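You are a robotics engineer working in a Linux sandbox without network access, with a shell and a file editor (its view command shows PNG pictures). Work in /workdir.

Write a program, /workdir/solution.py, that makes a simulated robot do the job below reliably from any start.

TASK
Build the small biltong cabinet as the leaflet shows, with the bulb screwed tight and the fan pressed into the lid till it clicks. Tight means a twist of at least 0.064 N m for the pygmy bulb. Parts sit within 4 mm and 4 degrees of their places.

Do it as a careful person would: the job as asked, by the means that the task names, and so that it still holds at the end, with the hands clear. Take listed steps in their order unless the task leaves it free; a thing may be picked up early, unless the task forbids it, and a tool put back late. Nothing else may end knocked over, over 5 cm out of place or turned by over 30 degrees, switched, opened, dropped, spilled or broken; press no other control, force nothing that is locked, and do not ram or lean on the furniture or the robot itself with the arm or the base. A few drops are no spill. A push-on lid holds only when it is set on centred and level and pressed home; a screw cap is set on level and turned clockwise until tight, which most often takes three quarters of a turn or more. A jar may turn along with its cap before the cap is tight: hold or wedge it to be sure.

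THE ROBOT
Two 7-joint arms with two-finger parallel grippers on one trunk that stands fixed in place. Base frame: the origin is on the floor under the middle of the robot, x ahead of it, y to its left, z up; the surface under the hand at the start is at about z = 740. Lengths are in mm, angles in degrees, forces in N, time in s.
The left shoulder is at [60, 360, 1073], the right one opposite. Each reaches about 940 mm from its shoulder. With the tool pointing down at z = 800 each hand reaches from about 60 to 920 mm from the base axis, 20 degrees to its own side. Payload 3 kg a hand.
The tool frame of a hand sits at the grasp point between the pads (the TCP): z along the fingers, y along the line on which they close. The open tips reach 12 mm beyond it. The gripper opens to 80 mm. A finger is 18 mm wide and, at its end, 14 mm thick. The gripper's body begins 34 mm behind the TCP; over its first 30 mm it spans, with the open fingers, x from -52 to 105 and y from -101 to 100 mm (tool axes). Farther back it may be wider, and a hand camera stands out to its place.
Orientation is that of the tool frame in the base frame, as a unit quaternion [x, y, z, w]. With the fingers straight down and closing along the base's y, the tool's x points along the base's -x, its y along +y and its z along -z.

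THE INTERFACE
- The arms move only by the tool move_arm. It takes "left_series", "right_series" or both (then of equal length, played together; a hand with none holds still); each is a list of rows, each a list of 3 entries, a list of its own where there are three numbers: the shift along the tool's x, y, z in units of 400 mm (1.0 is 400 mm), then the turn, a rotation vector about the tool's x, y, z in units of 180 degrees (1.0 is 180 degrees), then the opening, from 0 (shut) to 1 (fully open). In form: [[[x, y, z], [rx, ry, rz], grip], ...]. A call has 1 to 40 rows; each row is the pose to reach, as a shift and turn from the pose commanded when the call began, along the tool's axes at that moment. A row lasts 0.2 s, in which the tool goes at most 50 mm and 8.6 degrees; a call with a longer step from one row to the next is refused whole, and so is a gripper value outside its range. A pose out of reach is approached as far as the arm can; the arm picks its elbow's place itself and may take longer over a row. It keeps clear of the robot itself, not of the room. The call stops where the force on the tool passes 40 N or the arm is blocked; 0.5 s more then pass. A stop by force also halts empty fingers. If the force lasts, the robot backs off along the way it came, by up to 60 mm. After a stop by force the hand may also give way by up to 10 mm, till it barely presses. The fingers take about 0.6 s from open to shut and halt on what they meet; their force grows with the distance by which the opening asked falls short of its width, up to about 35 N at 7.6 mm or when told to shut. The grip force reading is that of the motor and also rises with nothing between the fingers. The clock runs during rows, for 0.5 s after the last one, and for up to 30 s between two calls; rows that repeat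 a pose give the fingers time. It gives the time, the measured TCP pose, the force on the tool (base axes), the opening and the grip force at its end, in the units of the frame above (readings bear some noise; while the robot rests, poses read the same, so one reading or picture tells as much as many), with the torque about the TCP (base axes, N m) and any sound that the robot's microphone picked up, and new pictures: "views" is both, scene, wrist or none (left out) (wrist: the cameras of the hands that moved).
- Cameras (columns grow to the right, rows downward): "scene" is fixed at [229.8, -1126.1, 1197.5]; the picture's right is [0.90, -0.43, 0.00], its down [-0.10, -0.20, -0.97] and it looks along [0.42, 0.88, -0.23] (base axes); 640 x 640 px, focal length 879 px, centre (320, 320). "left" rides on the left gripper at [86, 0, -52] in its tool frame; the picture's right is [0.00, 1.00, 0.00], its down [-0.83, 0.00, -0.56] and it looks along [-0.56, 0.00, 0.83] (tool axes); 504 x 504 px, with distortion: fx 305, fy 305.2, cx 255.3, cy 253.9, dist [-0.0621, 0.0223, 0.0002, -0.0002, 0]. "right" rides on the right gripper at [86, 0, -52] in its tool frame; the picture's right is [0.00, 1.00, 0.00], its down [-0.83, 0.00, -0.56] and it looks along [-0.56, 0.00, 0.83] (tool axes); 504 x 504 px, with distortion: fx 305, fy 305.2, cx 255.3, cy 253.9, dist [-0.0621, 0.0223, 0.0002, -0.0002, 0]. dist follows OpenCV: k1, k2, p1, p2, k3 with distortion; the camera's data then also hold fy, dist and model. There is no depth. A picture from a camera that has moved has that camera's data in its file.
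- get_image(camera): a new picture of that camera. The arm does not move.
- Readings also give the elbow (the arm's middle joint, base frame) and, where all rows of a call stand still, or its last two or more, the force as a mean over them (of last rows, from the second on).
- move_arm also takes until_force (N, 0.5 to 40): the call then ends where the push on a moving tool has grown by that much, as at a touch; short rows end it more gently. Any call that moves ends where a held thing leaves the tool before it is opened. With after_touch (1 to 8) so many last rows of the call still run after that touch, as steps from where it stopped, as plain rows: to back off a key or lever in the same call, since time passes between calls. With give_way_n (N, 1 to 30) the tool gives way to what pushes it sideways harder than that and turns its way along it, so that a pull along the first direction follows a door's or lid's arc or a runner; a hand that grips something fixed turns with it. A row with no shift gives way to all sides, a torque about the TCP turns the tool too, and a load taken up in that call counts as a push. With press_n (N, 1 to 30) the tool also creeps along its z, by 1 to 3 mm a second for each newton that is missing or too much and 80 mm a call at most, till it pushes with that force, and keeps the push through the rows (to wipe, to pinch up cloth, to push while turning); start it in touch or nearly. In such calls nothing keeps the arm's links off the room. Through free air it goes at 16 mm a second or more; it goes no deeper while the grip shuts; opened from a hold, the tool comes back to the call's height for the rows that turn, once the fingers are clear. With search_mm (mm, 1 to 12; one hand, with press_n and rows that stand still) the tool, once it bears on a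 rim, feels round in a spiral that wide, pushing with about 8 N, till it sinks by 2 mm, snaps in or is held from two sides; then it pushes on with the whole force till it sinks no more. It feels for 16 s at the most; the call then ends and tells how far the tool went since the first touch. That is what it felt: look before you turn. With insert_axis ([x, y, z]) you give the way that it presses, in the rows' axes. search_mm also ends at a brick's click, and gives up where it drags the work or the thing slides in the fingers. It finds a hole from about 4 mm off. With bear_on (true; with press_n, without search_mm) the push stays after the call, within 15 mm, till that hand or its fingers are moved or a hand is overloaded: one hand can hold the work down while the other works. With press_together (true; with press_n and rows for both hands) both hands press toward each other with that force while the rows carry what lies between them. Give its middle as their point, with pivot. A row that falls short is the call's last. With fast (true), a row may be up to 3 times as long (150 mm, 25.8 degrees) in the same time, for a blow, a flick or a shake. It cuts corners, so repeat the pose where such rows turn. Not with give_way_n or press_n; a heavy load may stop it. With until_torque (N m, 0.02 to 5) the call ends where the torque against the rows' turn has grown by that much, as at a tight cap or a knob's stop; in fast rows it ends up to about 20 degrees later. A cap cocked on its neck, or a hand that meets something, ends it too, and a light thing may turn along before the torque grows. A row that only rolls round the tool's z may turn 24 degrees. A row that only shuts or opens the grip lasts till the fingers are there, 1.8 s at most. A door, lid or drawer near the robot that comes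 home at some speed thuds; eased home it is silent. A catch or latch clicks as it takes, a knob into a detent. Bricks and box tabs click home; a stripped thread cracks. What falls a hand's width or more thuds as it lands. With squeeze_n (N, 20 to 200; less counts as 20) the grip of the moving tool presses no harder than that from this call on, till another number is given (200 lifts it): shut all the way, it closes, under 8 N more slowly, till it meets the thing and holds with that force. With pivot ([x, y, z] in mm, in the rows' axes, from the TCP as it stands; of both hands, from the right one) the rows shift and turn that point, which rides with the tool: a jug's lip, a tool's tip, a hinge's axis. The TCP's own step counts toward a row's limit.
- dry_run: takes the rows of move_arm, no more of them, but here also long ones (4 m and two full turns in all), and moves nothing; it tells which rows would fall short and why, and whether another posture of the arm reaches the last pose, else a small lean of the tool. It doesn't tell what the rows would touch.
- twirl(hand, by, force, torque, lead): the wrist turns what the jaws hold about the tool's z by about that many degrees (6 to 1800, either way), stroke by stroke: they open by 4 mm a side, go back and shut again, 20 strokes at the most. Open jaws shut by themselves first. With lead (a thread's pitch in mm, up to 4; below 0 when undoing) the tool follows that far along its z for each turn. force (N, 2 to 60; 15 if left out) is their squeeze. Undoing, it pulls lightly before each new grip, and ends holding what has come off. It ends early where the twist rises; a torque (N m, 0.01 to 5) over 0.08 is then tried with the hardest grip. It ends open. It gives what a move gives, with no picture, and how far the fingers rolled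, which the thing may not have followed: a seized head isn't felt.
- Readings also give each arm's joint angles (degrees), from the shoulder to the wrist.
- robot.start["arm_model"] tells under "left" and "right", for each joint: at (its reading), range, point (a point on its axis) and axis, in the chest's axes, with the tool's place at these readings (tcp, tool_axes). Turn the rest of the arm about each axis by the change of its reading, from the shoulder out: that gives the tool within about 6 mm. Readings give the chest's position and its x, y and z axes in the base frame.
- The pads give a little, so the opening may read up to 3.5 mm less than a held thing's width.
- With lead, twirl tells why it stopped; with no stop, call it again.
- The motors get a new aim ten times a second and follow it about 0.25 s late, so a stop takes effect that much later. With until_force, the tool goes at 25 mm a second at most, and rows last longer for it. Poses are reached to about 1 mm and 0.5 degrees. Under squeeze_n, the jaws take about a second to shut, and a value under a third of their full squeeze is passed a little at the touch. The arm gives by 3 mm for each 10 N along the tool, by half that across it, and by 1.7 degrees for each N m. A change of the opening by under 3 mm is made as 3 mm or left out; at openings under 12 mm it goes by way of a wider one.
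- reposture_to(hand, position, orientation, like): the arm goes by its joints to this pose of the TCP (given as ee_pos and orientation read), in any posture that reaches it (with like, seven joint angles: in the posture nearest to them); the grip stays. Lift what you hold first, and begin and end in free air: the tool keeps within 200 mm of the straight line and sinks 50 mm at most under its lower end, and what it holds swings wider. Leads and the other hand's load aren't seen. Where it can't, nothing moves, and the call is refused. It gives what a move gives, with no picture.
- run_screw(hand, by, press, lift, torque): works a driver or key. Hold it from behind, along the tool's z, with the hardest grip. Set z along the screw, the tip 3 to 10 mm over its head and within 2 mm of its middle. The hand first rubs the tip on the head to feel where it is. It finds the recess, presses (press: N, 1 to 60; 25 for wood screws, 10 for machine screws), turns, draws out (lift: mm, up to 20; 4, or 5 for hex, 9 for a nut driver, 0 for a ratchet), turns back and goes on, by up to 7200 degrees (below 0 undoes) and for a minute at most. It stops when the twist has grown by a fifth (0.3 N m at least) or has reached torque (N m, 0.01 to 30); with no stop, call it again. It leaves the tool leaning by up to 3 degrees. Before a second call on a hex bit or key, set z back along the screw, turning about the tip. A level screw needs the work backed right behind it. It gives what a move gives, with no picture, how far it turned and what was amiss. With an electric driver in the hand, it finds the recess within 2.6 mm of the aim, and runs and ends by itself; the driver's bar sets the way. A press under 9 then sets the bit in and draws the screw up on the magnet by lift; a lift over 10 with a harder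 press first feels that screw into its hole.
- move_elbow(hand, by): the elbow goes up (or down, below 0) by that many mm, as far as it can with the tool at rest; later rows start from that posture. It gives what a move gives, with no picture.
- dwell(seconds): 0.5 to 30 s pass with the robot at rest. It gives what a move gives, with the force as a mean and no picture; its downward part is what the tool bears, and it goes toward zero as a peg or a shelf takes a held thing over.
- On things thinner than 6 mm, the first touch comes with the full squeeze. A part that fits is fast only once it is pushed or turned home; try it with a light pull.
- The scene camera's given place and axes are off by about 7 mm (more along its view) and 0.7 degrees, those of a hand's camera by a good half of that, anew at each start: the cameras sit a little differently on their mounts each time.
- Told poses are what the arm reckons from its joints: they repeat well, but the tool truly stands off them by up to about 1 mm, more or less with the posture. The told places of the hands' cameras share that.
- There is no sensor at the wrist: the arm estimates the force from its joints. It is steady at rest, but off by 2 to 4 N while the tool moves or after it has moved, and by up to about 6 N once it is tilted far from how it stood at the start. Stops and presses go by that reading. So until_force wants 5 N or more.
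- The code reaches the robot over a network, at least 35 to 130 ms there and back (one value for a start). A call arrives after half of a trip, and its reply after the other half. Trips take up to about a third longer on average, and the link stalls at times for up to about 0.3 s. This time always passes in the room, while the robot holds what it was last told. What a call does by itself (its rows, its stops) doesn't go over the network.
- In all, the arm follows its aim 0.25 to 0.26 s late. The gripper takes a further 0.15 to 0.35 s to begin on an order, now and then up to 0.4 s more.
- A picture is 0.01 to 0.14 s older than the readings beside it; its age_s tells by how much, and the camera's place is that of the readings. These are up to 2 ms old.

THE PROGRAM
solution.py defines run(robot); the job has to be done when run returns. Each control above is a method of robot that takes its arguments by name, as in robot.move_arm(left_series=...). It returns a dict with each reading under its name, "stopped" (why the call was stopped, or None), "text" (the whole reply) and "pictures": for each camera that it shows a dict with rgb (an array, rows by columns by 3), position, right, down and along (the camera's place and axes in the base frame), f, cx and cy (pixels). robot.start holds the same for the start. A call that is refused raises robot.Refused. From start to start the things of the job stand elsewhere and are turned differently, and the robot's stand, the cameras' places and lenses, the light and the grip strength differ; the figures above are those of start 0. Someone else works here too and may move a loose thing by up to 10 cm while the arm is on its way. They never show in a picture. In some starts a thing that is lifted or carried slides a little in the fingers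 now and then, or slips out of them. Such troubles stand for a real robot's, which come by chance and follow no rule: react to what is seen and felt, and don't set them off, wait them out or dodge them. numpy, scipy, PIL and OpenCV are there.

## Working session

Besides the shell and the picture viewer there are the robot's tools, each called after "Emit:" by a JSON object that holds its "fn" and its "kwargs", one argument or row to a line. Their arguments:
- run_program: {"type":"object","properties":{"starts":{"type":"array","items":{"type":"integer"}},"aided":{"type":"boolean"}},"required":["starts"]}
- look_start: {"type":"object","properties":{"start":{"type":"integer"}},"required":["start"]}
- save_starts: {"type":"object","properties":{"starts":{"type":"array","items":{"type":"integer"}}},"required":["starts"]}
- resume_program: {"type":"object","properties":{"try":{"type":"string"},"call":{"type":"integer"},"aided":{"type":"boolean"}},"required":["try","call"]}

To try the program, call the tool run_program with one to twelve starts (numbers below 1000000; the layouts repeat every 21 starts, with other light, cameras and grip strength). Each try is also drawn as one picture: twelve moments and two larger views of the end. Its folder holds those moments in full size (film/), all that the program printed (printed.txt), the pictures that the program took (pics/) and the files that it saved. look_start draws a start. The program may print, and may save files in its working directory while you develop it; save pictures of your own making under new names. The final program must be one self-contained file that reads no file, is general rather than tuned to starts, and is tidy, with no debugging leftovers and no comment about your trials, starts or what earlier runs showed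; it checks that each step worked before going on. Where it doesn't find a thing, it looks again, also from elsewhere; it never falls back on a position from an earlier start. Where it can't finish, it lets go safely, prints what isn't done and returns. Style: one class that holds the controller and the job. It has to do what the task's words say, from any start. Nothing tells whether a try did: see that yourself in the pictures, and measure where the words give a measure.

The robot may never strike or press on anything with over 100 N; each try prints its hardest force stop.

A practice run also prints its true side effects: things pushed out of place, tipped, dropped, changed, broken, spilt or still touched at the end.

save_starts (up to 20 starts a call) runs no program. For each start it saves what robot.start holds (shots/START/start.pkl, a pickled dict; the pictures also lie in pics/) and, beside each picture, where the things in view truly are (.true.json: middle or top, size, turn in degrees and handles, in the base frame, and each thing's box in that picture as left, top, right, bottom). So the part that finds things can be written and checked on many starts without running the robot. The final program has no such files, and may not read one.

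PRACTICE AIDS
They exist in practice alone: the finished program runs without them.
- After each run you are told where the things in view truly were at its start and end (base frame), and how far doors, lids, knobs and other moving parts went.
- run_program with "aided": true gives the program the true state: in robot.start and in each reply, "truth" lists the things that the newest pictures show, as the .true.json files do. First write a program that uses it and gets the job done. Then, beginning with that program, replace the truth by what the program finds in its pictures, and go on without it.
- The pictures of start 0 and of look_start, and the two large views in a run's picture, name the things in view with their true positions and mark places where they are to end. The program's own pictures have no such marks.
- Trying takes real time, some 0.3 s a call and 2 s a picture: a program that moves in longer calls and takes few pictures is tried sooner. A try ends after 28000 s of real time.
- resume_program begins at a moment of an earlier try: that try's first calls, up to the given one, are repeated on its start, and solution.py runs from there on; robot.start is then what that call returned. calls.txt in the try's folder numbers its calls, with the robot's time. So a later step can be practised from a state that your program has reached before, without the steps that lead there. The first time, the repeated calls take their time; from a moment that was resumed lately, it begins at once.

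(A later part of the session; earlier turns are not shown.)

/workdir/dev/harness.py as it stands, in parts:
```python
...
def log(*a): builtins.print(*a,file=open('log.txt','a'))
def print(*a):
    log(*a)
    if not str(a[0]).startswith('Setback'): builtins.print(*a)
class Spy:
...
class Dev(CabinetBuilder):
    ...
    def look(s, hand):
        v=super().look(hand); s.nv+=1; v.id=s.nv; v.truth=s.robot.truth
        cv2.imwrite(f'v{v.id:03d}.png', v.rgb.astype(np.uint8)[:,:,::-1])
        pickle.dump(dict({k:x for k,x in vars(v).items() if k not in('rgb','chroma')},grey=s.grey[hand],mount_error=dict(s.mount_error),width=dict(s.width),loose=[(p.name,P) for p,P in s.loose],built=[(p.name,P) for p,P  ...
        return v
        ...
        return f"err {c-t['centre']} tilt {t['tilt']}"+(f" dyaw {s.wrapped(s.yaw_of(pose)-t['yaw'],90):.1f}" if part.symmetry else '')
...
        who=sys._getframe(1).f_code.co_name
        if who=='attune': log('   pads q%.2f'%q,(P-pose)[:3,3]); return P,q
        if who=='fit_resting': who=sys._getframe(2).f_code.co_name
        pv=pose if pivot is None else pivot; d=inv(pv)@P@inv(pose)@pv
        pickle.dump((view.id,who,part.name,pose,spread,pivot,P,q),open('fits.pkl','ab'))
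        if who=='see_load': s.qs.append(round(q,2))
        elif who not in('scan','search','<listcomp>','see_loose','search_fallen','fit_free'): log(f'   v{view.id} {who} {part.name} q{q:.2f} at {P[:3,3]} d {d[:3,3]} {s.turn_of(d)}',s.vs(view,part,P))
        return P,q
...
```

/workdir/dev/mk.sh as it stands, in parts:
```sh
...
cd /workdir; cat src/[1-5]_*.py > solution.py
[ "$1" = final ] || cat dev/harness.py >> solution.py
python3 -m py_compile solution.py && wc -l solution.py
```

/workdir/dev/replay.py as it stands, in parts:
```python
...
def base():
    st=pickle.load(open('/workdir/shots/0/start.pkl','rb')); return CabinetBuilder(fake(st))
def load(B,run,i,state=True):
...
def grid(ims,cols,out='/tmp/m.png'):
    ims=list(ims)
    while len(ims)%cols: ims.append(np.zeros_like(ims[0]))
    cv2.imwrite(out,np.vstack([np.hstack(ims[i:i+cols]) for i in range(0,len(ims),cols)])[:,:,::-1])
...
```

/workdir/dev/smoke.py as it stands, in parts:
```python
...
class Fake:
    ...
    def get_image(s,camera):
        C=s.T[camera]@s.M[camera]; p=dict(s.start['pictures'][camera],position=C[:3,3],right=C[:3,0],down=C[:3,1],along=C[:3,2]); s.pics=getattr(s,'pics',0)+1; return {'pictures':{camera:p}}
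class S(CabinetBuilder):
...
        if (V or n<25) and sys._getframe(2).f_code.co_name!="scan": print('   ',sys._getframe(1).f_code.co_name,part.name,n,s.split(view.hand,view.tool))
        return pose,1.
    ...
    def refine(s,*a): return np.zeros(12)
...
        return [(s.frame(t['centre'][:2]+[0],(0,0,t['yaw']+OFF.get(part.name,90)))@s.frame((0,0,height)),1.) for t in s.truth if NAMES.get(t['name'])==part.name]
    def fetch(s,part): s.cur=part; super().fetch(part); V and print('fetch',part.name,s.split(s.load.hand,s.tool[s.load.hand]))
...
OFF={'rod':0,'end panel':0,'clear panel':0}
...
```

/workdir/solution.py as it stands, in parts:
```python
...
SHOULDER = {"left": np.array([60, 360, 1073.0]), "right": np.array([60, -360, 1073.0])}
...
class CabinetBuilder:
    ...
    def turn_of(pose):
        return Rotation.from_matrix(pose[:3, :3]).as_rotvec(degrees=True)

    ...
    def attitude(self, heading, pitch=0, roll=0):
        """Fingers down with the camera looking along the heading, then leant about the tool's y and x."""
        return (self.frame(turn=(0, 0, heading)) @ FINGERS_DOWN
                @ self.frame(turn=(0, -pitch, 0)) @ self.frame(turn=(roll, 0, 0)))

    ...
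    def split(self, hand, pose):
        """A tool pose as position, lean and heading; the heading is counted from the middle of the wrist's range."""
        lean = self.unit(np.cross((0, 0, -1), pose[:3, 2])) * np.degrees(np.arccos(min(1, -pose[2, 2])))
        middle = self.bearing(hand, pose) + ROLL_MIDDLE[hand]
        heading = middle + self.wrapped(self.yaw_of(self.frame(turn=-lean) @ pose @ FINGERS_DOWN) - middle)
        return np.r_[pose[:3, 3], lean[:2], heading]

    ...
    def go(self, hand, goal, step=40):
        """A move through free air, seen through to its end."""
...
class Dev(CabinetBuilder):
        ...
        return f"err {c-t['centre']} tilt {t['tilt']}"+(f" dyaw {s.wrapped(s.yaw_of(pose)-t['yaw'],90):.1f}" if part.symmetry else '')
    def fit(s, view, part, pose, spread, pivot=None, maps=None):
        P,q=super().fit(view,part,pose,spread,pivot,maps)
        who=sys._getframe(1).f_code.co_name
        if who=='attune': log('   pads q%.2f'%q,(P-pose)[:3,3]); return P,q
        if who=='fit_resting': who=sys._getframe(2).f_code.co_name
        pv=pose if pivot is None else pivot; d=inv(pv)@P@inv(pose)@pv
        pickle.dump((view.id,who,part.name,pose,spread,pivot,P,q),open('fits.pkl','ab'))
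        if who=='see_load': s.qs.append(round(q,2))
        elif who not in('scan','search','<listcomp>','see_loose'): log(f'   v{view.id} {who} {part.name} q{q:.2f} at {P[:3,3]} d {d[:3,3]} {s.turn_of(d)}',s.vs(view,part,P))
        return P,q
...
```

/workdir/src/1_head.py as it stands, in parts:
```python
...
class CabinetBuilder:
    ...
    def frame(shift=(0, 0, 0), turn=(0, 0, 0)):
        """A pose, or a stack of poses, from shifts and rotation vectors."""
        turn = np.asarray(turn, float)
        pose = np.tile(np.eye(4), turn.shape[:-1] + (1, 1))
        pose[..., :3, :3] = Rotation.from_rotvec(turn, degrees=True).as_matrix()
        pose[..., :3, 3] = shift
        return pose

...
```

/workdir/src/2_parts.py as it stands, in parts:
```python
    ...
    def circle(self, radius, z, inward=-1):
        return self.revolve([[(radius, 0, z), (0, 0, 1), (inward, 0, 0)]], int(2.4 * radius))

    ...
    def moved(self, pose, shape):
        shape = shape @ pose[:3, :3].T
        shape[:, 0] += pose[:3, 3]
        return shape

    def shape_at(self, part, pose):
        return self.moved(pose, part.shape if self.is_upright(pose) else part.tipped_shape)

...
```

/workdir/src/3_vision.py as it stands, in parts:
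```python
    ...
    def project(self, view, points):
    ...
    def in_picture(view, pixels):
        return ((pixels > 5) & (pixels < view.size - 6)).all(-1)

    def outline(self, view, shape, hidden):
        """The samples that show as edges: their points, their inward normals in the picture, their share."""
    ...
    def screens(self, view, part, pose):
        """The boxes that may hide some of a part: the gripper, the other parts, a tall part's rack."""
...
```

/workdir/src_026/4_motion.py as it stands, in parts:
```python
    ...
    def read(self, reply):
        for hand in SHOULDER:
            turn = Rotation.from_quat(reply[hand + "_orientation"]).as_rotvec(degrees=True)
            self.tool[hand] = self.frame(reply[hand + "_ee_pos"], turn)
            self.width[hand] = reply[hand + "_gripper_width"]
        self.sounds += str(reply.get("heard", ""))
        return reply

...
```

```bash
cd /workdir; cat dev/t19.py; cat dev/t1.py; sed -n 1,60p runs/026_start11/log.txt | cut -c1-200
```

```text
from replay import *
from multiprocessing import Pool
CASES=[('025_start2','post',range(58,63)),('025_start2','post',range(63,68)),('025_start6','fan',range(35,40)),('026_start19','shield',range(31,36)),('026_start19','shield',range(36,41)),('026_start5','clear panel',range(61,66)),('026_start6','end panel',range(53,58))]
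def one(c):
    run,n,ids=c; B=base(); V=[load(B,run,i) for i in ids]; p=B.parts[n]; t0=time.time()
    B.load=None; B.loose=[(a,P) for a,P in B.loose if a is not p or run!='026_start5']
    H=B.search_fallen(V,p); tr={tuple(t['centre'])+(t['tilt'],) for v in V for t in v.truth if NAMES.get(t['name'])==n and t['tilt']>5}
    print(run,n,'%.0fs'%(time.time()-t0),tr,*['%.2f(%.0f,%.0f,%.0f|%.0f)'%(q,*B.centre(p,P),np.degrees(np.arccos(P[2,2]))) for P,q in H[:14]])
    o=sorted(B.outlines(V,p,H[0][0]),key=lambda o:-o[3])[0]
    return drawq(B,o[0],p,H[0][0],330,run)
if __name__=='__main__':
    cv2.setNumThreads(1); grid(Pool(4).map(one,CASES),4)
import sys,glob,pickle,json,time,numpy as np,cv2
from types import SimpleNamespace as NS
np.set_printoptions(precision=2,suppress=True,linewidth=200)
exec(''.join(open(f).read() for f in sorted(glob.glob('/workdir/src/[1-5]_*.py'))))
NAMES={'cabinet base':'base','pygmy bulb':'bulb','slotted drip shield':'shield','grooved post':'post','notched end panel':'end panel','clear wide panel':'clear panel','hanging rod':'rod','cabinet lid':'lid','blue fan':'fan'}
def fake(st): return NS(start=st,get_image=lambda camera:{'pictures':st['pictures']})
if __name__=='__main__':
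  h=sys.argv[1]; names=sys.argv[2].split(',')
  for s in map(int,sys.argv[3:]):
    st=pickle.load(open(f'/workdir/shots/{s}/start.pkl','rb')); B=CabinetBuilder(fake(st)); v=B.look(h)
    T=json.load(open(f'/workdir/shots/{s}/pics/000_scene.true.json'))['things']
    for n in names:
        p=B.parts[n]; t0=time.time(); tr=[t for t in T if NAMES.get(t['name'])==n]
        F=B.search(v,p,B.frame((0,0,p.rest)),len(tr)); out=[]
        for P,q in F:
            d=min((P[:2,3]-t['centre'][:2] for t in tr),key=np.linalg.norm)
            out.append('%s%.2f(%.0f,%.0f)'%('*' if np.linalg.norm(d)<12 else '',q,*(d if np.linalg.norm(d)<12 else P[:2,3])))
        print(s,n,'%.1fs'%(time.time()-t0),' '.join(out))
   pads q0.92 [ 1.9 -2.9  3.7]
   pads q0.95 [-3.  -2.7 -5.2]
   v5 scan: clear panel(811,556,748) shield(856,13,740) bulb(671,16,744) fan(746,19,740) clear panel(871,556,748) base(756,181,740) post(739,353,746) post(738,417,746) rod(731,-158,764) post(803,416,7
== [17] t=25 real=533 clear_site 40
== [17] t=25 real=533 place_base ()
   grasp base left [756.1 180.6 797.   -0.    0.  -12.9] cost 0 over -77
   v6 see_loose base q0.86 at [756.2 180.5 740. ] d [ 0.1 -0.1  0. ] [-0.  0. -0.] err [1.2 0.5 0.5] tilt 0 dyaw 0.1
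   v7 close_in base q0.72 at [755.3 180.3 739.9] d [-0.9 -0.1 -0.1] [ 0. -0. -0.] err [0.3 0.3 0.4] tilt 0 dyaw 0.1
   [27] t=75 jaws 0 -> 26.5 [755.6 180.4 797. ]
   v8 see_load base q 0.57 0.57 0.57 d [-0.3 -0.1 -0.4] [-0.   0.2 -2. ] err [-0.5  0.3 -0. ] tilt 0 dyaw -0.3
   sink to -10.0 F7: -0.0 True [ 0.  -0.3] [0.5, 1.3, -5.4]
   [34] t=87 jaws 60 -> 59.7 [598.2 159.8 797.3]
== [36] t=90 real=573 calibrate left
   v9 see_cabinet base q0.87 at [598.8 159.6 739.9] d [ 0.8 -0.4 -0.1] [-0.  -0.  -0.2] err [ 0.8 -0.4  0.4] tilt 0 dyaw -0.2
   mount left [2.42, -2.82, 2.93] [0.03, 0.2, -0.1] cab [598.8 160.3 739.7] 0.01
== [54] t=111 real=592 calibrate right
   v17 see_cabinet base q0.77 at [599.5 159.7 739.3] d [ 0.7 -0.6 -0.4] [-0.  -0.  -0.5] err [ 1.5 -0.3 -0.2] tilt 0 dyaw -0.5
   mount right [0.04, 6.11, -2.38] [0.03, 0.68, -0.17] cab [597.7 160.9 739.7] -0.09
== [73] t=140 real=612 install bulb
   grasp bulb right [670.7  16.2 786.   -0.   -0.   70. ] cost 4 over -78
   v25 see_loose bulb q0.83 at [670.1  15.3 744. ] d [-0.6 -0.9  0. ] [-0. -0. -0.] err [0.1 0.3 0.5] tilt 0
   [80] t=155 jaws 0 -> 26.1 [669.7  15.3 785.9]
   v26 see_load bulb q 0.6 0.6 0.59 d [-0.2 -0.  -0.1] [-0.   0.1  0. ] err [0.  0.3 0.2] tilt 0
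   v26 see_cabinet base q0.86 at [597.8 160.9 739.6] d [ 0.2  0.  -0.1] [ 0.  0. -0.] err [-0.2  0.9  0.1] tilt 0 dyaw -0.1
   lined up in 2 [0.16, -0.29, 20.01] [-0.06, 0.14, -0.28]
   sink to 6.0 F7: 7.6 False [ 0.3 -0.1] [0.0, -1.4, 1.7]
   sink to -1.5 F8: 7.6 True [ 0.3 -0.1] [0.6, -0.8, 0.1]
   twirl 720.0 [598.9, 160.6, 829.8] 
   twirl 360.0 [598.4, 160.9, 827.1] t rose to the torque asked for
   twirl 1.0 [598.5, 160.8, 827.0] t rose to the torque asked for
   [93] t=272 jaws 48 -> 48.4 [598.5 160.8 827. ]
   v27 examine bulb q0.61 at [598.6 159.7 783.9] d [ 1.2 -0.7 -0.3] [-0.  0.  0.] err [-0.4 -0.3  0.4] tilt 0
== [96] t=275 real=713 install shield
   grasp shield right [856.4  13.3 803.   21.  -36.4 210. ] cost 22 over -14
   v28 see_loose shield q0.87 at [855.3  15.8 740. ] d [-1.2  2.5  0. ] [ 0. -0. -0.] err [0.3 0.8 0.5] tilt 0
   v29 close_in shield q0.80 at [855.2  15.6 741. ] d [-0.  -0.2  1. ] [ 0. -0. -0.] err [0.2 0.6 1.5] tilt 0
   [104] t=292 jaws 0 -> 55.8 [855.6  15.2 803.3]
   v30 see_load shield q 0.9 0.9 0.9 d [ 0.1 -0.1  0.7] [-0.  -0.1 -0. ] err [0.  1.3 1. ] tilt 0
   v30 see_cabinet base q0.88 at [599.  161.  739.8] d [1.1 0.1 0.2] [ 0.  -0.  -0.5] err [-0.   1.   0.3] tilt 0 dyaw 0.4
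   lined up in 3 [0.46, -0.13, 13.26] [0.15, -0.18, -0.03]
   sink to -0.5 F7: 1.7 False [0.2 0.1] [-1.7, -3.0, 5.9]
   sink to -9.0 F8: 1.6 True [0.3 0.2] [-2.9, -4.3, 4.9]
   [114] t=309 jaws 80 -> 80.0 [599.2 161.1 838. ]
   v31 examine shield q0.90 at [599.1 161.5 776.4] d [0.2 0.4 2.2] [-0.1  0.1 -0. ] err [0.1 1.5 1.9] tilt 0
== [117] t=312 real=744 clear_site 150
   grasp fan right [746.5  18.9 769.    1.5  -2.6  30. ] cost 2 over -19
   v32 see_loose fan q0.81 at [745.8  21.5 740. ] d [-0.7  2.6  0. ] [-0.  0. -0.] err [0.8 1.5 0. ] tilt 0
   v33 close_in fan q0.71 at [746.4  21.4 738.9] d [ 0.7 -0.1 -1.1] [0. 0. 0.] err [ 1.4  1.4 -1.1] tilt 0
   [127] t=332 jaws 0 -> 44.9 [746.2  21.2 769.2]
   v34 see_load fan q 0.69 0.69 0.69 d [-0.3 -0.  -1.1] [ 0.   0.4 -0. ] err [ 0.9  0.8 -0.4] tilt 0
   sink to -10.0 F7: -0.8 True [0.3 0.1] [0.7, -1.2, 2.1]
   [135] t=346 jaws 66 -> 65.9 [ 560.8 -149.7  769.3]
== [137] t=349 real=769 install post
   grasp post left [738.9 353.5 918.5   0.   -0.   -0.2] cost 17 over -119
   v35 see_loose post q0.73 at [738.9 353.4 746. ] d [-0.  -0.1  0. ] [-0.  -0.   0.5] err [0.9 0.4 0.5] tilt 0 dyaw 0.3
   [145] t=365 jaws 0 -> 19.9 [739.3 353.3 918.5]
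   v36 see_load post q 0.65 0.63 0.63 d [ 1.1 -0.1 -1.4] [-0.   0.   0.1] err [ 1.5 -0.2 -0.7] tilt 0 dyaw -0.3
   v36 see_cabinet base q0.90 at [599.6 160.1 739.8] d [ 0.6 -1.   0.1] [-0.  -0.   0.1] err [0.6 0.1 0.3] tilt 0 dyaw 0.5
   lined up in 2 [0.08, 0.22, 32.61] [0.14, -0.31, -0.4]
   sink to 18.5 F7: 18.2 False [ 0.1 -0.2] [0.8, 0.4, 0.0]
```

```bash
cd /workdir/dev; python3 - <<'E'
s=open('harness.py').read()
s=s.replace("""    def fit(s, view, part, pose, spread, pivot=None, maps=None):
        P,q=super().fit(view,part,pose,spread,pivot,maps)
""","""    def fit(s, views, part, pose, spread, pivot=None, slack=3):
        P,q=super().fit(views,part,pose,spread,pivot,slack); view=views[-1]
""").replace("elif who not in('scan','search','<listcomp>','see_loose')","elif who not in('scan','search','<listcomp>','see_loose','search_fallen','fit_free')")
open('harness.py','w').write(s)
s=open('smoke.py').read()
s=s.replace("""    def fit(s,view,part,pose,spread,pivot=None,maps=None):
        n=len(s.outline(view,s.moved(pose,part.shape),s.screens(view,part,pose))[0])""","""    def fit(s,views,part,pose,spread,pivot=None,slack=3):
        view=views[-1]; n=len(s.outline(view,s.shape_at(part,pose),s.screens(view,part,pose))[0])""")
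s=s.replace("def search(s,view,part,rest,count=1):","def search(s,view,part,height,count=1):").replace("t['yaw']+OFF.get(part.name,90)))@rest","t['yaw']+OFF.get(part.name,90)))@s.frame((0,0,height))")
open('smoke.py','w').write(s)
E
python3 smoke.py q 0 7; cat ../runs/026_start11/calls.txt | sed -n 215,232p | cut -c1-150; grep -n "^== " ../runs/026_start11/log.txt
```

```text
    between_supports end panel 16 [ 598.   140.  1050.5   -0.    -0.    90. ]
The cabinet is built.
0 326 2576 80 over 2 roll 138 4s base:l-9/0/c0 shield:r205/42/c27 fan:r29/0/c0 lid:r195/21/c12 fan:r20/0/c0
    between_supports end panel 15 [ 598.   140.  1050.5    0.    -0.    90. ]
The cabinet is built.
7 325 2567 80 over 2 roll 134 4s fan:r-48/0/c9 base:l-17/0/c0 shield:r202/33/c18 lid:r190/21/c11 fan:r20/0/c0
215 481.8 s move_arm
216 481.8 s get_image
217 483.6 s move_arm
218 485.4 s move_arm
219 488.0 s move_arm
220 488.9 s move_arm
221 491.9 s move_arm
222 493.4 s move_arm
223 495.0 s move_arm
224 496.4 s move_arm
225 496.4 s get_image
226 497.9 s move_arm
227 501.3 s move_arm
228 502.7 s move_arm
229 502.7 s get_image
230 506.1 s move_arm
231 509.0 s move_arm
232 510.6 s move_arm
4:== [17] t=25 real=533 clear_site 40
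5:== [17] t=25 real=533 place_base ()
13:== [36] t=90 real=573 calibrate left
16:== [54] t=111 real=592 calibrate right
19:== [73] t=140 real=612 install bulb
33:== [96] t=275 real=713 install shield
45:== [117] t=312 real=744 clear_site 150
53:== [137] t=349 real=769 install post
64:== [158] t=386 real=803 install post
75:== [180] t=422 real=839 install post
86:== [201] t=458 real=880 install post
99:== [225] t=496 real=915 install end panel
113:== [247] t=542 real=971 install end panel
127:== [268] t=585 real=1023 install clear panel
141:== [291] t=634 real=1072 install clear panel
155:== [315] t=686 real=1126 install rod
168:== [336] t=726 real=1155 install rod
181:== [355] t=760 real=1183 install rod
194:== [375] t=795 real=1213 install lid
206:== [399] t=836 real=1250 install fan
```

```bash
cd /workdir; sed -n 1,40p runs/026_start17/log.txt | cut -c1-220; python3 -c "
import pickle
st=pickle.load(open('shots/0/start.pkl','rb')); print(st['arm_model']['left']); print([k for k in st])"
```

```text
   pads q0.75 [-6.8 -1.1  5.2]
   pads q0.94 [ 4.9 -0.2 -1.8]
   v5 scan: clear panel(810,556,748) fan(753,13,740) clear panel(870,556,748) shield(879,-23,740) bulb(670,18,744) post(738,354,746) post(737,418,746) base(804,188,740) lid(854,-196,740) rod(729,-151,764) post(803,417,74
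== [18] t=28 real=535 clear_site 40
== [18] t=28 real=535 place_base ()
   grasp base left [804.4 188.1 797.    0.    0.  -16.7] cost 0 over -32
   v6 see_loose base q0.86 at [804.6 187.8 740. ] d [ 0.2 -0.3  0. ] [-0.   0.   0.3] err [0.6 0.8 0.5] tilt 0 dyaw -0.4
   v7 close_in base q0.78 at [804.5 187.8 739.8] d [-0.1  0.  -0.2] [ 0. -0.  0.] err [0.5 0.8 0.3] tilt 0 dyaw -0.4
   [28] t=78 jaws 0 -> 27.9 [803.9 187.3 796.6]
   v8 see_load base q 0.77 0.77 0.37 d [ 0.1 -0.  -0.4] [ 0.5 -0.5 -0. ] err [ 0.2 -0.3 -0.8] tilt 1 dyaw -0.3
   sink to -10.0 F7: -0.8 True [-0.7 -0.9] [-1.1, -0.9, -4.9]
   [34] t=90 jaws 60 -> 59.8 [598.1 160.4 796.6]
== [36] t=93 real=573 calibrate left
   v9 see_cabinet base q0.88 at [599.3 161.6 739. ] d [ 1.3  1.6 -1. ] [ 0.  -0.  -0.6] err [ 1.3  0.6 -0.5] tilt 0 dyaw -0.6
   mount left [-1.88, -0.31, 13.45] [0.1, -0.42, 1.41] cab [596.5 159.6 732. ] -2.13
== [54] t=115 real=590 calibrate right
   v17 see_cabinet base q0.03 at [597.1 166.3 732.4] d [0.6 6.7 0.4] [-0. -0.  1.] err [-67.9  -6.7  -7.1] tilt 0 dyaw -1.1
   v18 see_cabinet base q0.04 at [599.7 164.5 731.5] d [ 3.2  4.9 -0.5] [-0.  -0.   0.7] err [-65.3  -8.5  -8. ] tilt 0 dyaw -1.4
   v19 see_cabinet base q0.08 at [591.5 168.6 731.3] d [-5.   9.  -0.7] [-0.   0.   3.5] err [-73.5  -4.4  -8.2] tilt 0 dyaw 1.4
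   mount right [2.06, -2.21, -4.28] [0.3, -0.17, -0.11] cab [664.9 174.3 739.9] -0.35
== [81] t=166 real=632 install bulb
   grasp bulb right [670.2  17.7 786.   -0.    0.   30. ] cost 0 over -77
   v27 see_loose bulb q0.90 at [669.9  15.6 744. ] d [-0.3 -2.1  0. ] [-0.  0. -0.] err [-0.1  0.6  0.5] tilt 0
   [88] t=180 jaws 0 -> 26.9 [669.4  15.2 785.7]
   v28 see_load bulb q 0.47 0.49 0.49 d [ 0.2 -0.   0.6] [ 0.   0.2 -0. ] err [-0.1  0.7  0.5] tilt 1
   v28 see_cabinet base q0.87 at [664.7 174.3 740. ] d [-0.1  0.1  0. ] [0. 0. 0.] err [-0.3  1.3  0.5] tilt 0 dyaw -0.3
   lined up in 4 [0.53, 0.28, 19.64] [-0.28, -0.08, 0.0]
   sink to 6.0 F7: 7.9 False [0.3 0.1] [2.3, 1.1, 1.8]
   sink to -1.5 F8: 7.9 True [0.3 0.1] [-0.5, -0.6, 1.1]
   twirl 720.0 [663.1, 173.8, 829.4] 
   twirl 351.0 [661.8, 173.3, 826.6] t rose to the torque asked for
   twirl 2.0 [661.7, 173.4, 826.6] t rose to the torque asked for
   [103] t=311 jaws 48 -> 48.3 [661.7 173.5 826.6]
   v29 examine bulb q0.72 at [661.5 172.1 783.5] d [-3.2 -2.2 -0.9] [-0.  -0.2  0. ] err [0.4 1.2 0. ] tilt 0
   v30 examine bulb q0.73 at [661.9 171.9 783. ] d [-2.8 -2.5 -1.4] [ 0.  -0.3  0. ] err [ 0.8  0.9 -0.5] tilt 0
   v31 examine bulb q0.76 at [661.6 172.3 782.8] d [-3.1 -2.1 -1.6] [ 0.4 -0.1  0. ] err [ 0.5  1.1 -0.7] tilt 0
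Setback: the bulb doesn't sit right.
   grasp bulb right [661.5 172.  824.8   0.4  -0.1  39.7] cost 17 over 3
   v32 see_loose bulb q0.76 at [661.2 172.1 782.8] d [-0.4 -0.2  0. ] [-0.  0.  0.] err [ 0.2  0.9 -0.7] tilt 0
   [121] t=340 jaws 0 -> 26.9 [660.9 171.5 824.5]
{'at': [-51.05, -21.8, -4.23, 142.57, -1.96, 59.27, -53.95], 'range': [[-164.0, 164.0], [-99.0, 99.0], [-164.0, 164.0], [6.0, 174.0], [-164.0, 164.0], [-33.0, 179.0], [-209.0, 119.0]], 'point': [[60.0, 360.0, 0.0], [60.0, 360.0, 0.0], [-13.8, 268.7, 293.4], [29.5, 332.0, 324.0], [245.9, 634.6, 198.1], [245.9, 634.6, 198.1], [297.4, 705.8, 91.0]], 'axis': [[0.0, 0.0, -1.0], [-0.7776, 0.6287, 0.0], [0.2335, 0.2888, -0.9285], [-0.8185, 0.5738, -0.0274], [-0.5044, -0.6952, 0.5122], [-0.8086, 0.5883, 0.0021], [0.0025, -0.0001, 1.0]], 'slides': [False, False, False, False, False, False, False], 'tcp': [297.1, 705.8, -9.0], 'tool_axes': [[-1.0, -0.0002, 0.0025], [-0.0002, 1.0, 0.0001], [-0.0025, 0.0001, -1.0]]}
['stopped', 'text', 't', 'left_ee_pos', 'left_orientation', 'left_ft_force', 'left_ft_torque', 'left_gripper_width', 'left_finger_force', 'left_joint angles', 'left_elbow', 'right_ee_pos', 'right_orientation', 'right_ft_force', 'right_ft_torque', 'right_gripper_width', 'right_finger_force', 'right_joint angles', 'right_elbow', 'chest position', 'chest axes', 'pictures', 'arm_model']
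```

```bash
cd /workdir/dev; cat > mkexp.sh <<'E'
#!/bin/bash
# usage: mkexp.sh expfile [run:view]   builds solution.py = src + harness + state + experiment
cd /workdir; cat src/[1-5]_*.py dev/harness.py > solution.py
if [ -n "$2" ]; then python3 - "$2" >> solution.py <<'P'
import sys,pickle,base64,numpy as np
run,i=sys.argv[1].split(':'); d=pickle.load(open(f'/workdir/runs/{run}/v{int(i):03d}.pkl','rb'))
def L(x):
    if isinstance(x,np.ndarray): return ('A',x.tolist())
    if isinstance(x,dict): return {k:L(v) for k,v in x.items()}
    if isinstance(x,(list,tuple)): return [L(v) for v in x]
    if isinstance(x,np.generic): return x.item()
    return x
st={k:d.get(k) for k in('mount_error','greys','loose','built','cabinet','load','opening','racks')}; st['mounts']={h:[np.mean(m,0)]*20 for h,m in d['mounts'].items()}
print('STATE=',repr(L(st))); print('call',d['call'],file=sys.stderr)
P
fi
cat dev/$1 >> solution.py; python3 -m py_compile solution.py
E
chmod +x mkexp.sh
cat >> harness.py <<'E'
def A(x):
    if isinstance(x,tuple): return np.array(x[1])
    if isinstance(x,dict): return {k:A(v) for k,v in x.items()}
    if isinstance(x,list): return [A(v) for v in x]
    return x
def restore(robot):
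    global T0; T0=time.time(); R=Spy(robot); st=dict(robot.start)
    if not st.get('pictures') or len(st['pictures'])<3: st['pictures']={h:robot.get_image(camera=h)['pictures'][h] for h in SHOULDER}
    R.start=st; B=R.B=Dev(R)
    if 'STATE' in globals():
        d=A(STATE); B.mount_error=d['mount_error']; B.grey={h:np.float32(g) for h,g in d['greys'].items()}; B.mounts=d['mounts']; B.cabinet=d['cabinet']; B.opening=d['opening']
        B.loose=[(B.parts[n],P) for n,P in d['loose']]; B.built=[(B.parts[n],P) for n,P in d['built']]
        B.load=d['load'] and SimpleNamespace(**dict(d['load'],part=B.parts[d['load']['part']]))
        if hasattr(B,'racks'): B.racks=[(B.parts[n],P) for n,P in d['racks']] if d['racks'] else [(p.rack,P) for p,P in B.loose if p.rest]
    return B
E
cat > x1.py <<'E'
def dry(B,hand,poses):
    sh=inv(B.tool[hand])@np.array(poses); rows=[[(s[:3,3]/400).tolist(),(B.turn_of(s)/180).tolist(),1.0] for s in sh]
    r=B.robot.r.dry_run(**{hand+'_series':rows}); return r
def run(robot):
    B=restore(robot); F=B.frame
    def J(h='left'): return B.robot.last[h+'_joint angles'],B.robot.last[h+'_elbow'],B.split(h,B.tool[h])
    def lean(az,a,head): return F(turn=np.array([-np.sin(np.radians(az)),np.cos(np.radians(az)),0])*-a)@B.attitude(head)
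    B.go('left',F((400,550,1000))@B.attitude(0)); log(*J())
    r=dry(B,'left',[F((470,550,742))@lean(-25,90,-115)]); log({k:v for k,v in r.items()})
    for y in (450,550):
      for az in (0,-25):
        for side in (-90,90):
            r=dry(B,'left',[F((430,y,950))@lean(az,90,az+side),F((430,y,742))@lean(az,90,az+side),F((473,y,742))@lean(az,90,az+side)]); log(y,az,side,r['text'][:420])
    for side in (-90,90):
      try:
        az=-25
        B.go('left',F((430,520,950))@B.attitude(az+side)); log(side,*J())
        B.go('left',F((430,520,950))@lean(az-30,45,az+side)); log(*J())
        B.go('left',F((430,520,900))@lean(az,90,az+side)); log(*J())
        B.go('left',F((430,520,742))@lean(az,90,az+side)); log(*J())
        B.go('left',F((470,500,742))@lean(az,90,az+side)); log(*J()); B.look('left'); robot.get_image(camera='scene')
        B.go('left',F((430,520,900))@lean(az,90,az+side)); log(*J())
        B.go('left',F((430,520,950))@B.attitude(az+side)); log(*J())
      except RuntimeError as e: log(e,B.robot.last['text'][:400],*J())
E
./mkexp.sh x1.py
```

```text
(no output)
```

Emit:
{"fn": "run_program", "kwargs": {
  "starts": [0],
  "aided": true
}}

```text
start 0: the program ran to its end; ended at 37 s after 26 calls; force stops 0; side effects: none; picture: runs/027_start0/film.png
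truly, at the start (base frame, mm): cabinet base middle [822.0, 193.0, 768.0], turned -79.0 degrees; grooved post middle [738.0, 417.0, 843.0], turned -90.0 degrees; grooved post middle [738.0, 353.0, 843.0], turned -90.0 degrees; grooved post middle [802.0, 417.0, 843.0], turned -90.0 degrees; grooved post middle [802.0, 353.0, 843.0], turned -90.0 degrees; clear wide panel middle [810.0, 555.0, 832.0], turned -90.0 degrees; notched end panel middle [690.0, 555.0, 832.0], turned -90.0 degrees; clear wide panel middle [870.0, 555.0, 832.0], turned -90.0 degrees; notched end panel middle [750.0, 555.0, 832.0], turned -90.0 degrees; hanging rod middle [660.0, -150.0, 764.0], turned -90.0 degrees; hanging rod middle [694.0, -150.0, 764.0], turned -90.0 degrees; hanging rod middle [730.0, -150.0, 764.0], turned -90.0 degrees; slotted drip shield middle [867.0, 5.0, 778.0], turned -105.0 degrees; cabinet lid middle [883.0, -187.0, 756.0], turned -95.0 degrees; pygmy bulb middle [670.0, 15.0, 771.0], turned -90.0 degrees; blue fan middle [746.0, -2.0, 756.0], turned -81.0 degrees
truly, at the end (base frame, mm): cabinet base middle [822.0, 193.0, 768.0], turned -79.0 degrees; grooved post middle [738.0, 417.0, 843.0], turned -90.0 degrees; grooved post middle [738.0, 353.0, 843.0], turned -90.0 degrees; grooved post middle [802.0, 417.0, 843.0], turned -90.0 degrees; grooved post middle [802.0, 353.0, 843.0], turned -90.0 degrees; clear wide panel middle [810.0, 555.0, 832.0], turned -90.0 degrees; notched end panel middle [690.0, 555.0, 832.0], turned -90.0 degrees; clear wide panel middle [870.0, 555.0, 832.0], turned -90.0 degrees; notched end panel middle [750.0, 555.0, 832.0], turned -90.0 degrees; hanging rod middle [660.0, -150.0, 764.0], turned -90.0 degrees; hanging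 rod middle [694.0, -150.0, 764.0], turned -90.0 degrees; hanging rod middle [730.0, -150.0, 764.0], turned -90.0 degrees; slotted drip shield middle [867.0, 5.0, 778.0], turned -105.0 degrees; cabinet lid middle [883.0, -187.0, 756.0], turned -95.0 degrees; pygmy bulb middle [670.0, 15.0, 771.0], turned -90.0 degrees; blue fan middle [746.0, -2.0, 756.0], turned -81.0 degrees
```

```bash
cd /workdir; cat runs/027_start0/log.txt | cut -c1-900; ls runs/027_start0 runs/027_start0/pics
```

```text
[-39.0, -22.4, 10.1, 153.0, 4.8, 49.3, -32.7] [34.0, 319.8, 1396.0] [ 400.1  549.5 1000.1    0.1    0.2   -0. ]
{'stopped': None, 'text': 'left hand would fall short: row 1 (row 1: joint 5, 7 at its end (1 is at the shoulder); short by 67.0 mm and 33.0 degrees; another posture of the arm reaches the last pose)', 'left hand would fall short': 'row 1 (row 1: joint 5, 7 at its end (1 is at the shoulder); short by 67.0 mm and 33.0 degrees; another posture of the arm reaches the last pose)', 'truth': [{'name': 'cabinet base', 'centre': [822.0, 193.0, 768.0], 'size': [212.0, 162.0, 57.0], 'yaw': -79.0, 'tilt': 0, 'foot_top_z': [740.0, 797.0]}, {'name': 'grooved post', 'centre': [738.0, 417.0, 843.0], 'size': [20.0, 20.0, 195.0], 'yaw': -90.0, 'tilt': 0, 'foot_top_z': [746.0, 941.0]}, {'name': 'grooved post', 'centre': [738.0, 353.0, 843.0], 'size': [20.0, 20.0, 195.0], 'yaw': -90.0, 'tilt': 0, 'foot_top_z': [746.0, 941.0]}, {'name': 'grooved post', 'centre': [802.0, 417.0, 843.0], 'size': [20.0, 20.0, 1
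450 0 -90 left hand would fall short: row 1, 2, 3 (row 1: joint 4, 5 at its end (1 is at the shoulder); short by 36.0 mm and 37.0 degrees; another posture of the arm reaches the last pose)
450 0 90 left hand would fall short: row 1, 2 (row 1: the arm would meet the robot's body; short by 8.0 mm and 8.0 degrees; another posture of the arm reaches the last pose)
450 -25 -90 left hand would fall short: row 1, 2, 3 (row 1: joint 4, 7 at its end (1 is at the shoulder); short by 37.0 mm and 43.0 degrees; another posture of the arm reaches the last pose)
450 -25 90 every row is in reach
550 0 -90 left hand would fall short: row 1, 2, 3 (row 1: joint 4, 5, 7 at its end (1 is at the shoulder); short by 10.0 mm and 22.0 degrees; another posture of the arm reaches the last pose)
550 0 90 every row is in reach
550 -25 -90 left hand would fall short: row 2, 3 (row 2: joint 2, 6 at its end (1 is at the shoulder); short by 84.0 mm and 1.0 degrees; another posture of the arm reaches the last pose)
550 -25 90 every row is in reach
-90 [-19.6, -13.5, -4.0, 153.8, -1.4, 39.6, -137.6] [64.2, 366.9, 1399.0] [ 430.5  520.1  950.1    0.1   -0.1 -115.2]
[-9.0, -9.6, -29.7, 151.8, 53.3, 53.9, -192.3] [71.0, 403.2, 1396.8] [ 430.1  520.9  949.9  -36.9  -26.1 -114.8]
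[30.2, -93.4, -120.2, 164.7, -1.7, 9.0, -208.8] [-174.9, 579.1, 1012.9] [ 429.6  519.5  900.4  -37.8  -81.6 -115. ]
the hand doesn't get there t: 15.1
left_ee_pos: [426.3, 520.2, 814.7]
left_orientation: [0.602, 0.383, 0.372, 0.594]
left_ft_force: [1.4, -2.3, 5.4]
left_ft_torque: [-0.07, 0.68, 0.22]
left_gripper_width: 79.9
left_finger_force: 0.1
left_joint angles: [31.1, -98.7, -132.8, 156.0, -13.7, 13.7, -209.7]
left_elbow: [-169.1, 569.0, 970.1]
left hand out of reach, approached as far as the arm can: row 1 (row 1: joint 2, 7 at its  [31.1, -98.7, -132.8, 156.0, -13.7, 13.7, -209.7] [-169.1, 569.0, 970.1] [ 426.3  520.2  814.7  -38.3  -80.3 -115.1]
90 [-15.4, -13.9, -8.3, 154.0, -3.3, 39.7, 43.8] [60.2, 372.0, 1398.9] [428.9 520.  950.1   0.2  -0.   64.8]
[-4.0, -10.0, -34.6, 151.9, 52.7, 53.3, -12.3] [69.0, 408.1, 1396.1] [430.4 520.1 949.8 -37.  -26.2  64.9]
[-10.5, 19.8, -40.4, 157.8, 107.5, 100.0, -79.5] [213.2, 443.0, 1348.8] [429.8 519.7 899.6 -37.8 -81.5  65.3]
[-19.2, 54.9, -27.0, 141.1, 116.4, 115.1, -90.9] [331.9, 493.9, 1195.0] [429.8 520.2 742.  -38.5 -81.5  64.9]
[-17.0, 52.4, -22.7, 140.2, 122.3, 110.1, -89.2] [334.9, 476.9, 1205.0] [470.5 500.  742.4 -38.  -81.3  64.6]
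   pads q0.81 [-1.5  0.2 -1.6]
[-12.2, 19.3, -38.9, 158.0, 107.4, 99.5, -80.3] [209.8, 445.0, 1350.0] [429.  519.6 899.5 -37.6 -81.6  65.1]
[-25.2, -13.6, 1.7, 153.8, 0.6, 39.7, 40.8] [65.9, 359.9, 1400.1] [430.2 521.1 950.7   0.1  -0.1  64.8]
runs/027_start0:
calls.txt
film
film.png
log.txt
pics
printed.txt
solution.py
v001.pkl
v001.png

runs/027_start0/pics:
000_left.json
000_left.png
000_right.json
000_right.png
000_scene.json
000_scene.png
028_left.json
028_left.png
029_scene.json
029_scene.png
```

```bash
cd /workdir/dev; cat > t20.py <<'E'
from replay import *
B=base(); ims=[]
def line(im,v,a,b,c=(0,255,0)):
    U=B.project(v,np.linspace(a,b,40))
    for p in U: cv2.circle(im,(int(p[0]*16),int(p[1]*16)),12,c,-1,cv2.LINE_AA,4)
for run,i in (('026_start11',12),('026_start13',12),('026_start16',12),('026_start11',26),('026_start11',63),('026_start11',56)):
    v=load(B,run,i); B.mount_error=pickle.load(open(f'/workdir/runs/{run}/v030.pkl','rb'))['mount_error']; im=v.rgb.astype(np.uint8).copy(); line(im,v,(497,-300,740),(497,700,740))
    xs=np.arange(480,515,0.5); pr=[]
    for x in xs:
        U=B.project(v,np.linspace((x,-300,740),(x,700,740),400)); U=U[B.in_picture(v,B.project(v,np.linspace((497,-300,740),(497,700,740),400)))]
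        pr.append(np.stack([map_coordinates(v.rgb[...,k],U.T[::-1],order=1,mode='nearest') for k in range(3)],-1))
    d=np.median(norm(np.diff(np.array(pr),axis=0),axis=-1),1) if len(U) else [0]
    print(run,i,xs[np.argmax(d)]+.25,np.max(d)); ims.append(im)
grid(ims,3)
E
python3 t20.py; grep -h "DRIFT" ../runs/02[3-6]*/log.txt | cut -c1-150 | head -30
```

```text
026_start11 12 514.25 20.582207
026_start13 12 510.75 21.513441
026_start16 12 506.25 19.024345
026_start11 26 514.25 45.66923
026_start11 63 502.25 1.1249462
026_start11 56 512.25 6.516385
   [39] t=96 DRIFT base [ 0.2 -0.5  3.4] tilt 0 at [596.0, 161.0, 805.0] tcp [598.1 159.9 837.3] w 26.6
   [31] t=81 DRIFT base [-0.3  0.5  4. ] tilt 0 at [598.0, 159.0, 783.0] tcp [596.9 160.4 816.4] w 26.6
   [296] t=602 DRIFT post [4.  0.6 0.2] tilt 1 at [796.0, 414.0, 868.0] tcp [788.7 412.  942.3] w 19.9
   [230] t=494 DRIFT post [ 3.2  0.9 -0.7] tilt 1 at [656.0, 72.0, 873.0] tcp [648.7  71.2 946.3] w 19.9
   [34] t=89 DRIFT base [-0.2 -0.6  3.2] tilt 0 at [598.0, 160.0, 768.0] tcp [598.9 160.2 799.4] w 27.6
   [108] t=310 DRIFT shield [-59.   50.1 123.8] tilt 0 at [813.0, 36.0, 778.0] tcp [764.8  64.4 936.8] w 38.1
   [109] t=312 DRIFT shield [-33.7 -80.4 -24.4] tilt 0 at [813.0, 36.0, 778.0] tcp [844.   18.3 937. ] w 1.0
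   [123] t=334 DRIFT shield [-3.8 -0.1  9.4] tilt 0 at [820.0, 29.0, 778.0] tcp [814.4  36.3 853.4] w 3.5
   [387] t=835 DRIFT rod [-1.4 -0.5 -4.7] tilt 10 at [598.0, 156.0, 935.0] tcp [597.6 136.9 945.7] w 10.8
   [28] t=78 DRIFT base [-0.1  0.5  4.8] tilt 1 at [599.0, 161.0, 802.0] tcp [598.2 160.5 836.9] w 26.4
   [130] t=339 DRIFT fan [-49.9   8.6  31.7] tilt 10 at [668.0, -88.0, 785.0] tcp [ 622.8 -116.5  823.6] w 0.0
   [320] t=713 DRIFT clear panel [3.  0.3 0.9] tilt 1 at [663.0, 160.0, 869.0] tcp [662.7 203.  933.4] w 4.1
   [236] t=524 DRIFT post [ 1.6  0.4 -2.9] tilt 1 at [539.0, 245.0, 870.0] tcp [541.3 245.3 971.8] w 19.2
   [250] t=546 DRIFT post [ 3.3  0.2 -0.6] tilt 2 at [539.0, 244.0, 872.0] tcp [542.2 244.3 973.3] w 19.2
   [262] t=563 DRIFT post [ 5.3  0.4 -0.8] tilt 2 at [539.0, 244.0, 872.0] tcp [543.2 243.4 972.9] w 19.4
   [275] t=582 DRIFT post [ 2.5 -0.1 -4.2] tilt 1 at [541.0, 243.0, 873.0] tcp [542.6 242.7 970.1] w 19.4
   [117] t=309 DRIFT shield [ 88.5  26.5 216.8] tilt 119 at [953.0, -10.0, 780.0] tcp [780.6  78.8 937.2] w 38.4
   [172] t=400 DRIFT post [-0.1 -1.  58.3] tilt 0 at [738.0, 417.0, 844.0] tcp [738.3 417.2 976.9] w 0.0
   [409] t=872 DRIFT rod [-17.5  -0.3 156.3] tilt 9 at [732.0, -132.0, 764.0] tcp [ 731.1 -168.4  922.1] w 0.0
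   [448] t=937 DRIFT lid [-47.1  -0.3 215.1] tilt 0 at [850.0, -159.0, 756.0] tcp [ 852.8 -156.3  991.2] w 0.0
   [464] t=970 DRIFT lid [-1.5 -0.4  4.7] tilt 0 at [851.0, -158.0, 983.0] tcp [ 850.7 -157.2 1003.2] w 52.9
   [307] t=680 DRIFT clear panel [  43.4 -196.4  183.9] tilt 1 at [537.0, 159.0, 859.0] tcp [ 708.4  248.  1107.5] w 0.0
   [31] t=78 DRIFT base [-64.5  20.   39.6] tilt 0 at [741.0, 174.0, 768.0] tcp [673.1 168.5 837.2] w 0.0
   [266] t=566 DRIFT end panel [172.2 -23.1 224.3] tilt 89 at [553.0, 177.0, 826.0] tcp [ 640.4  307.8 1111.5] w 0.0
```

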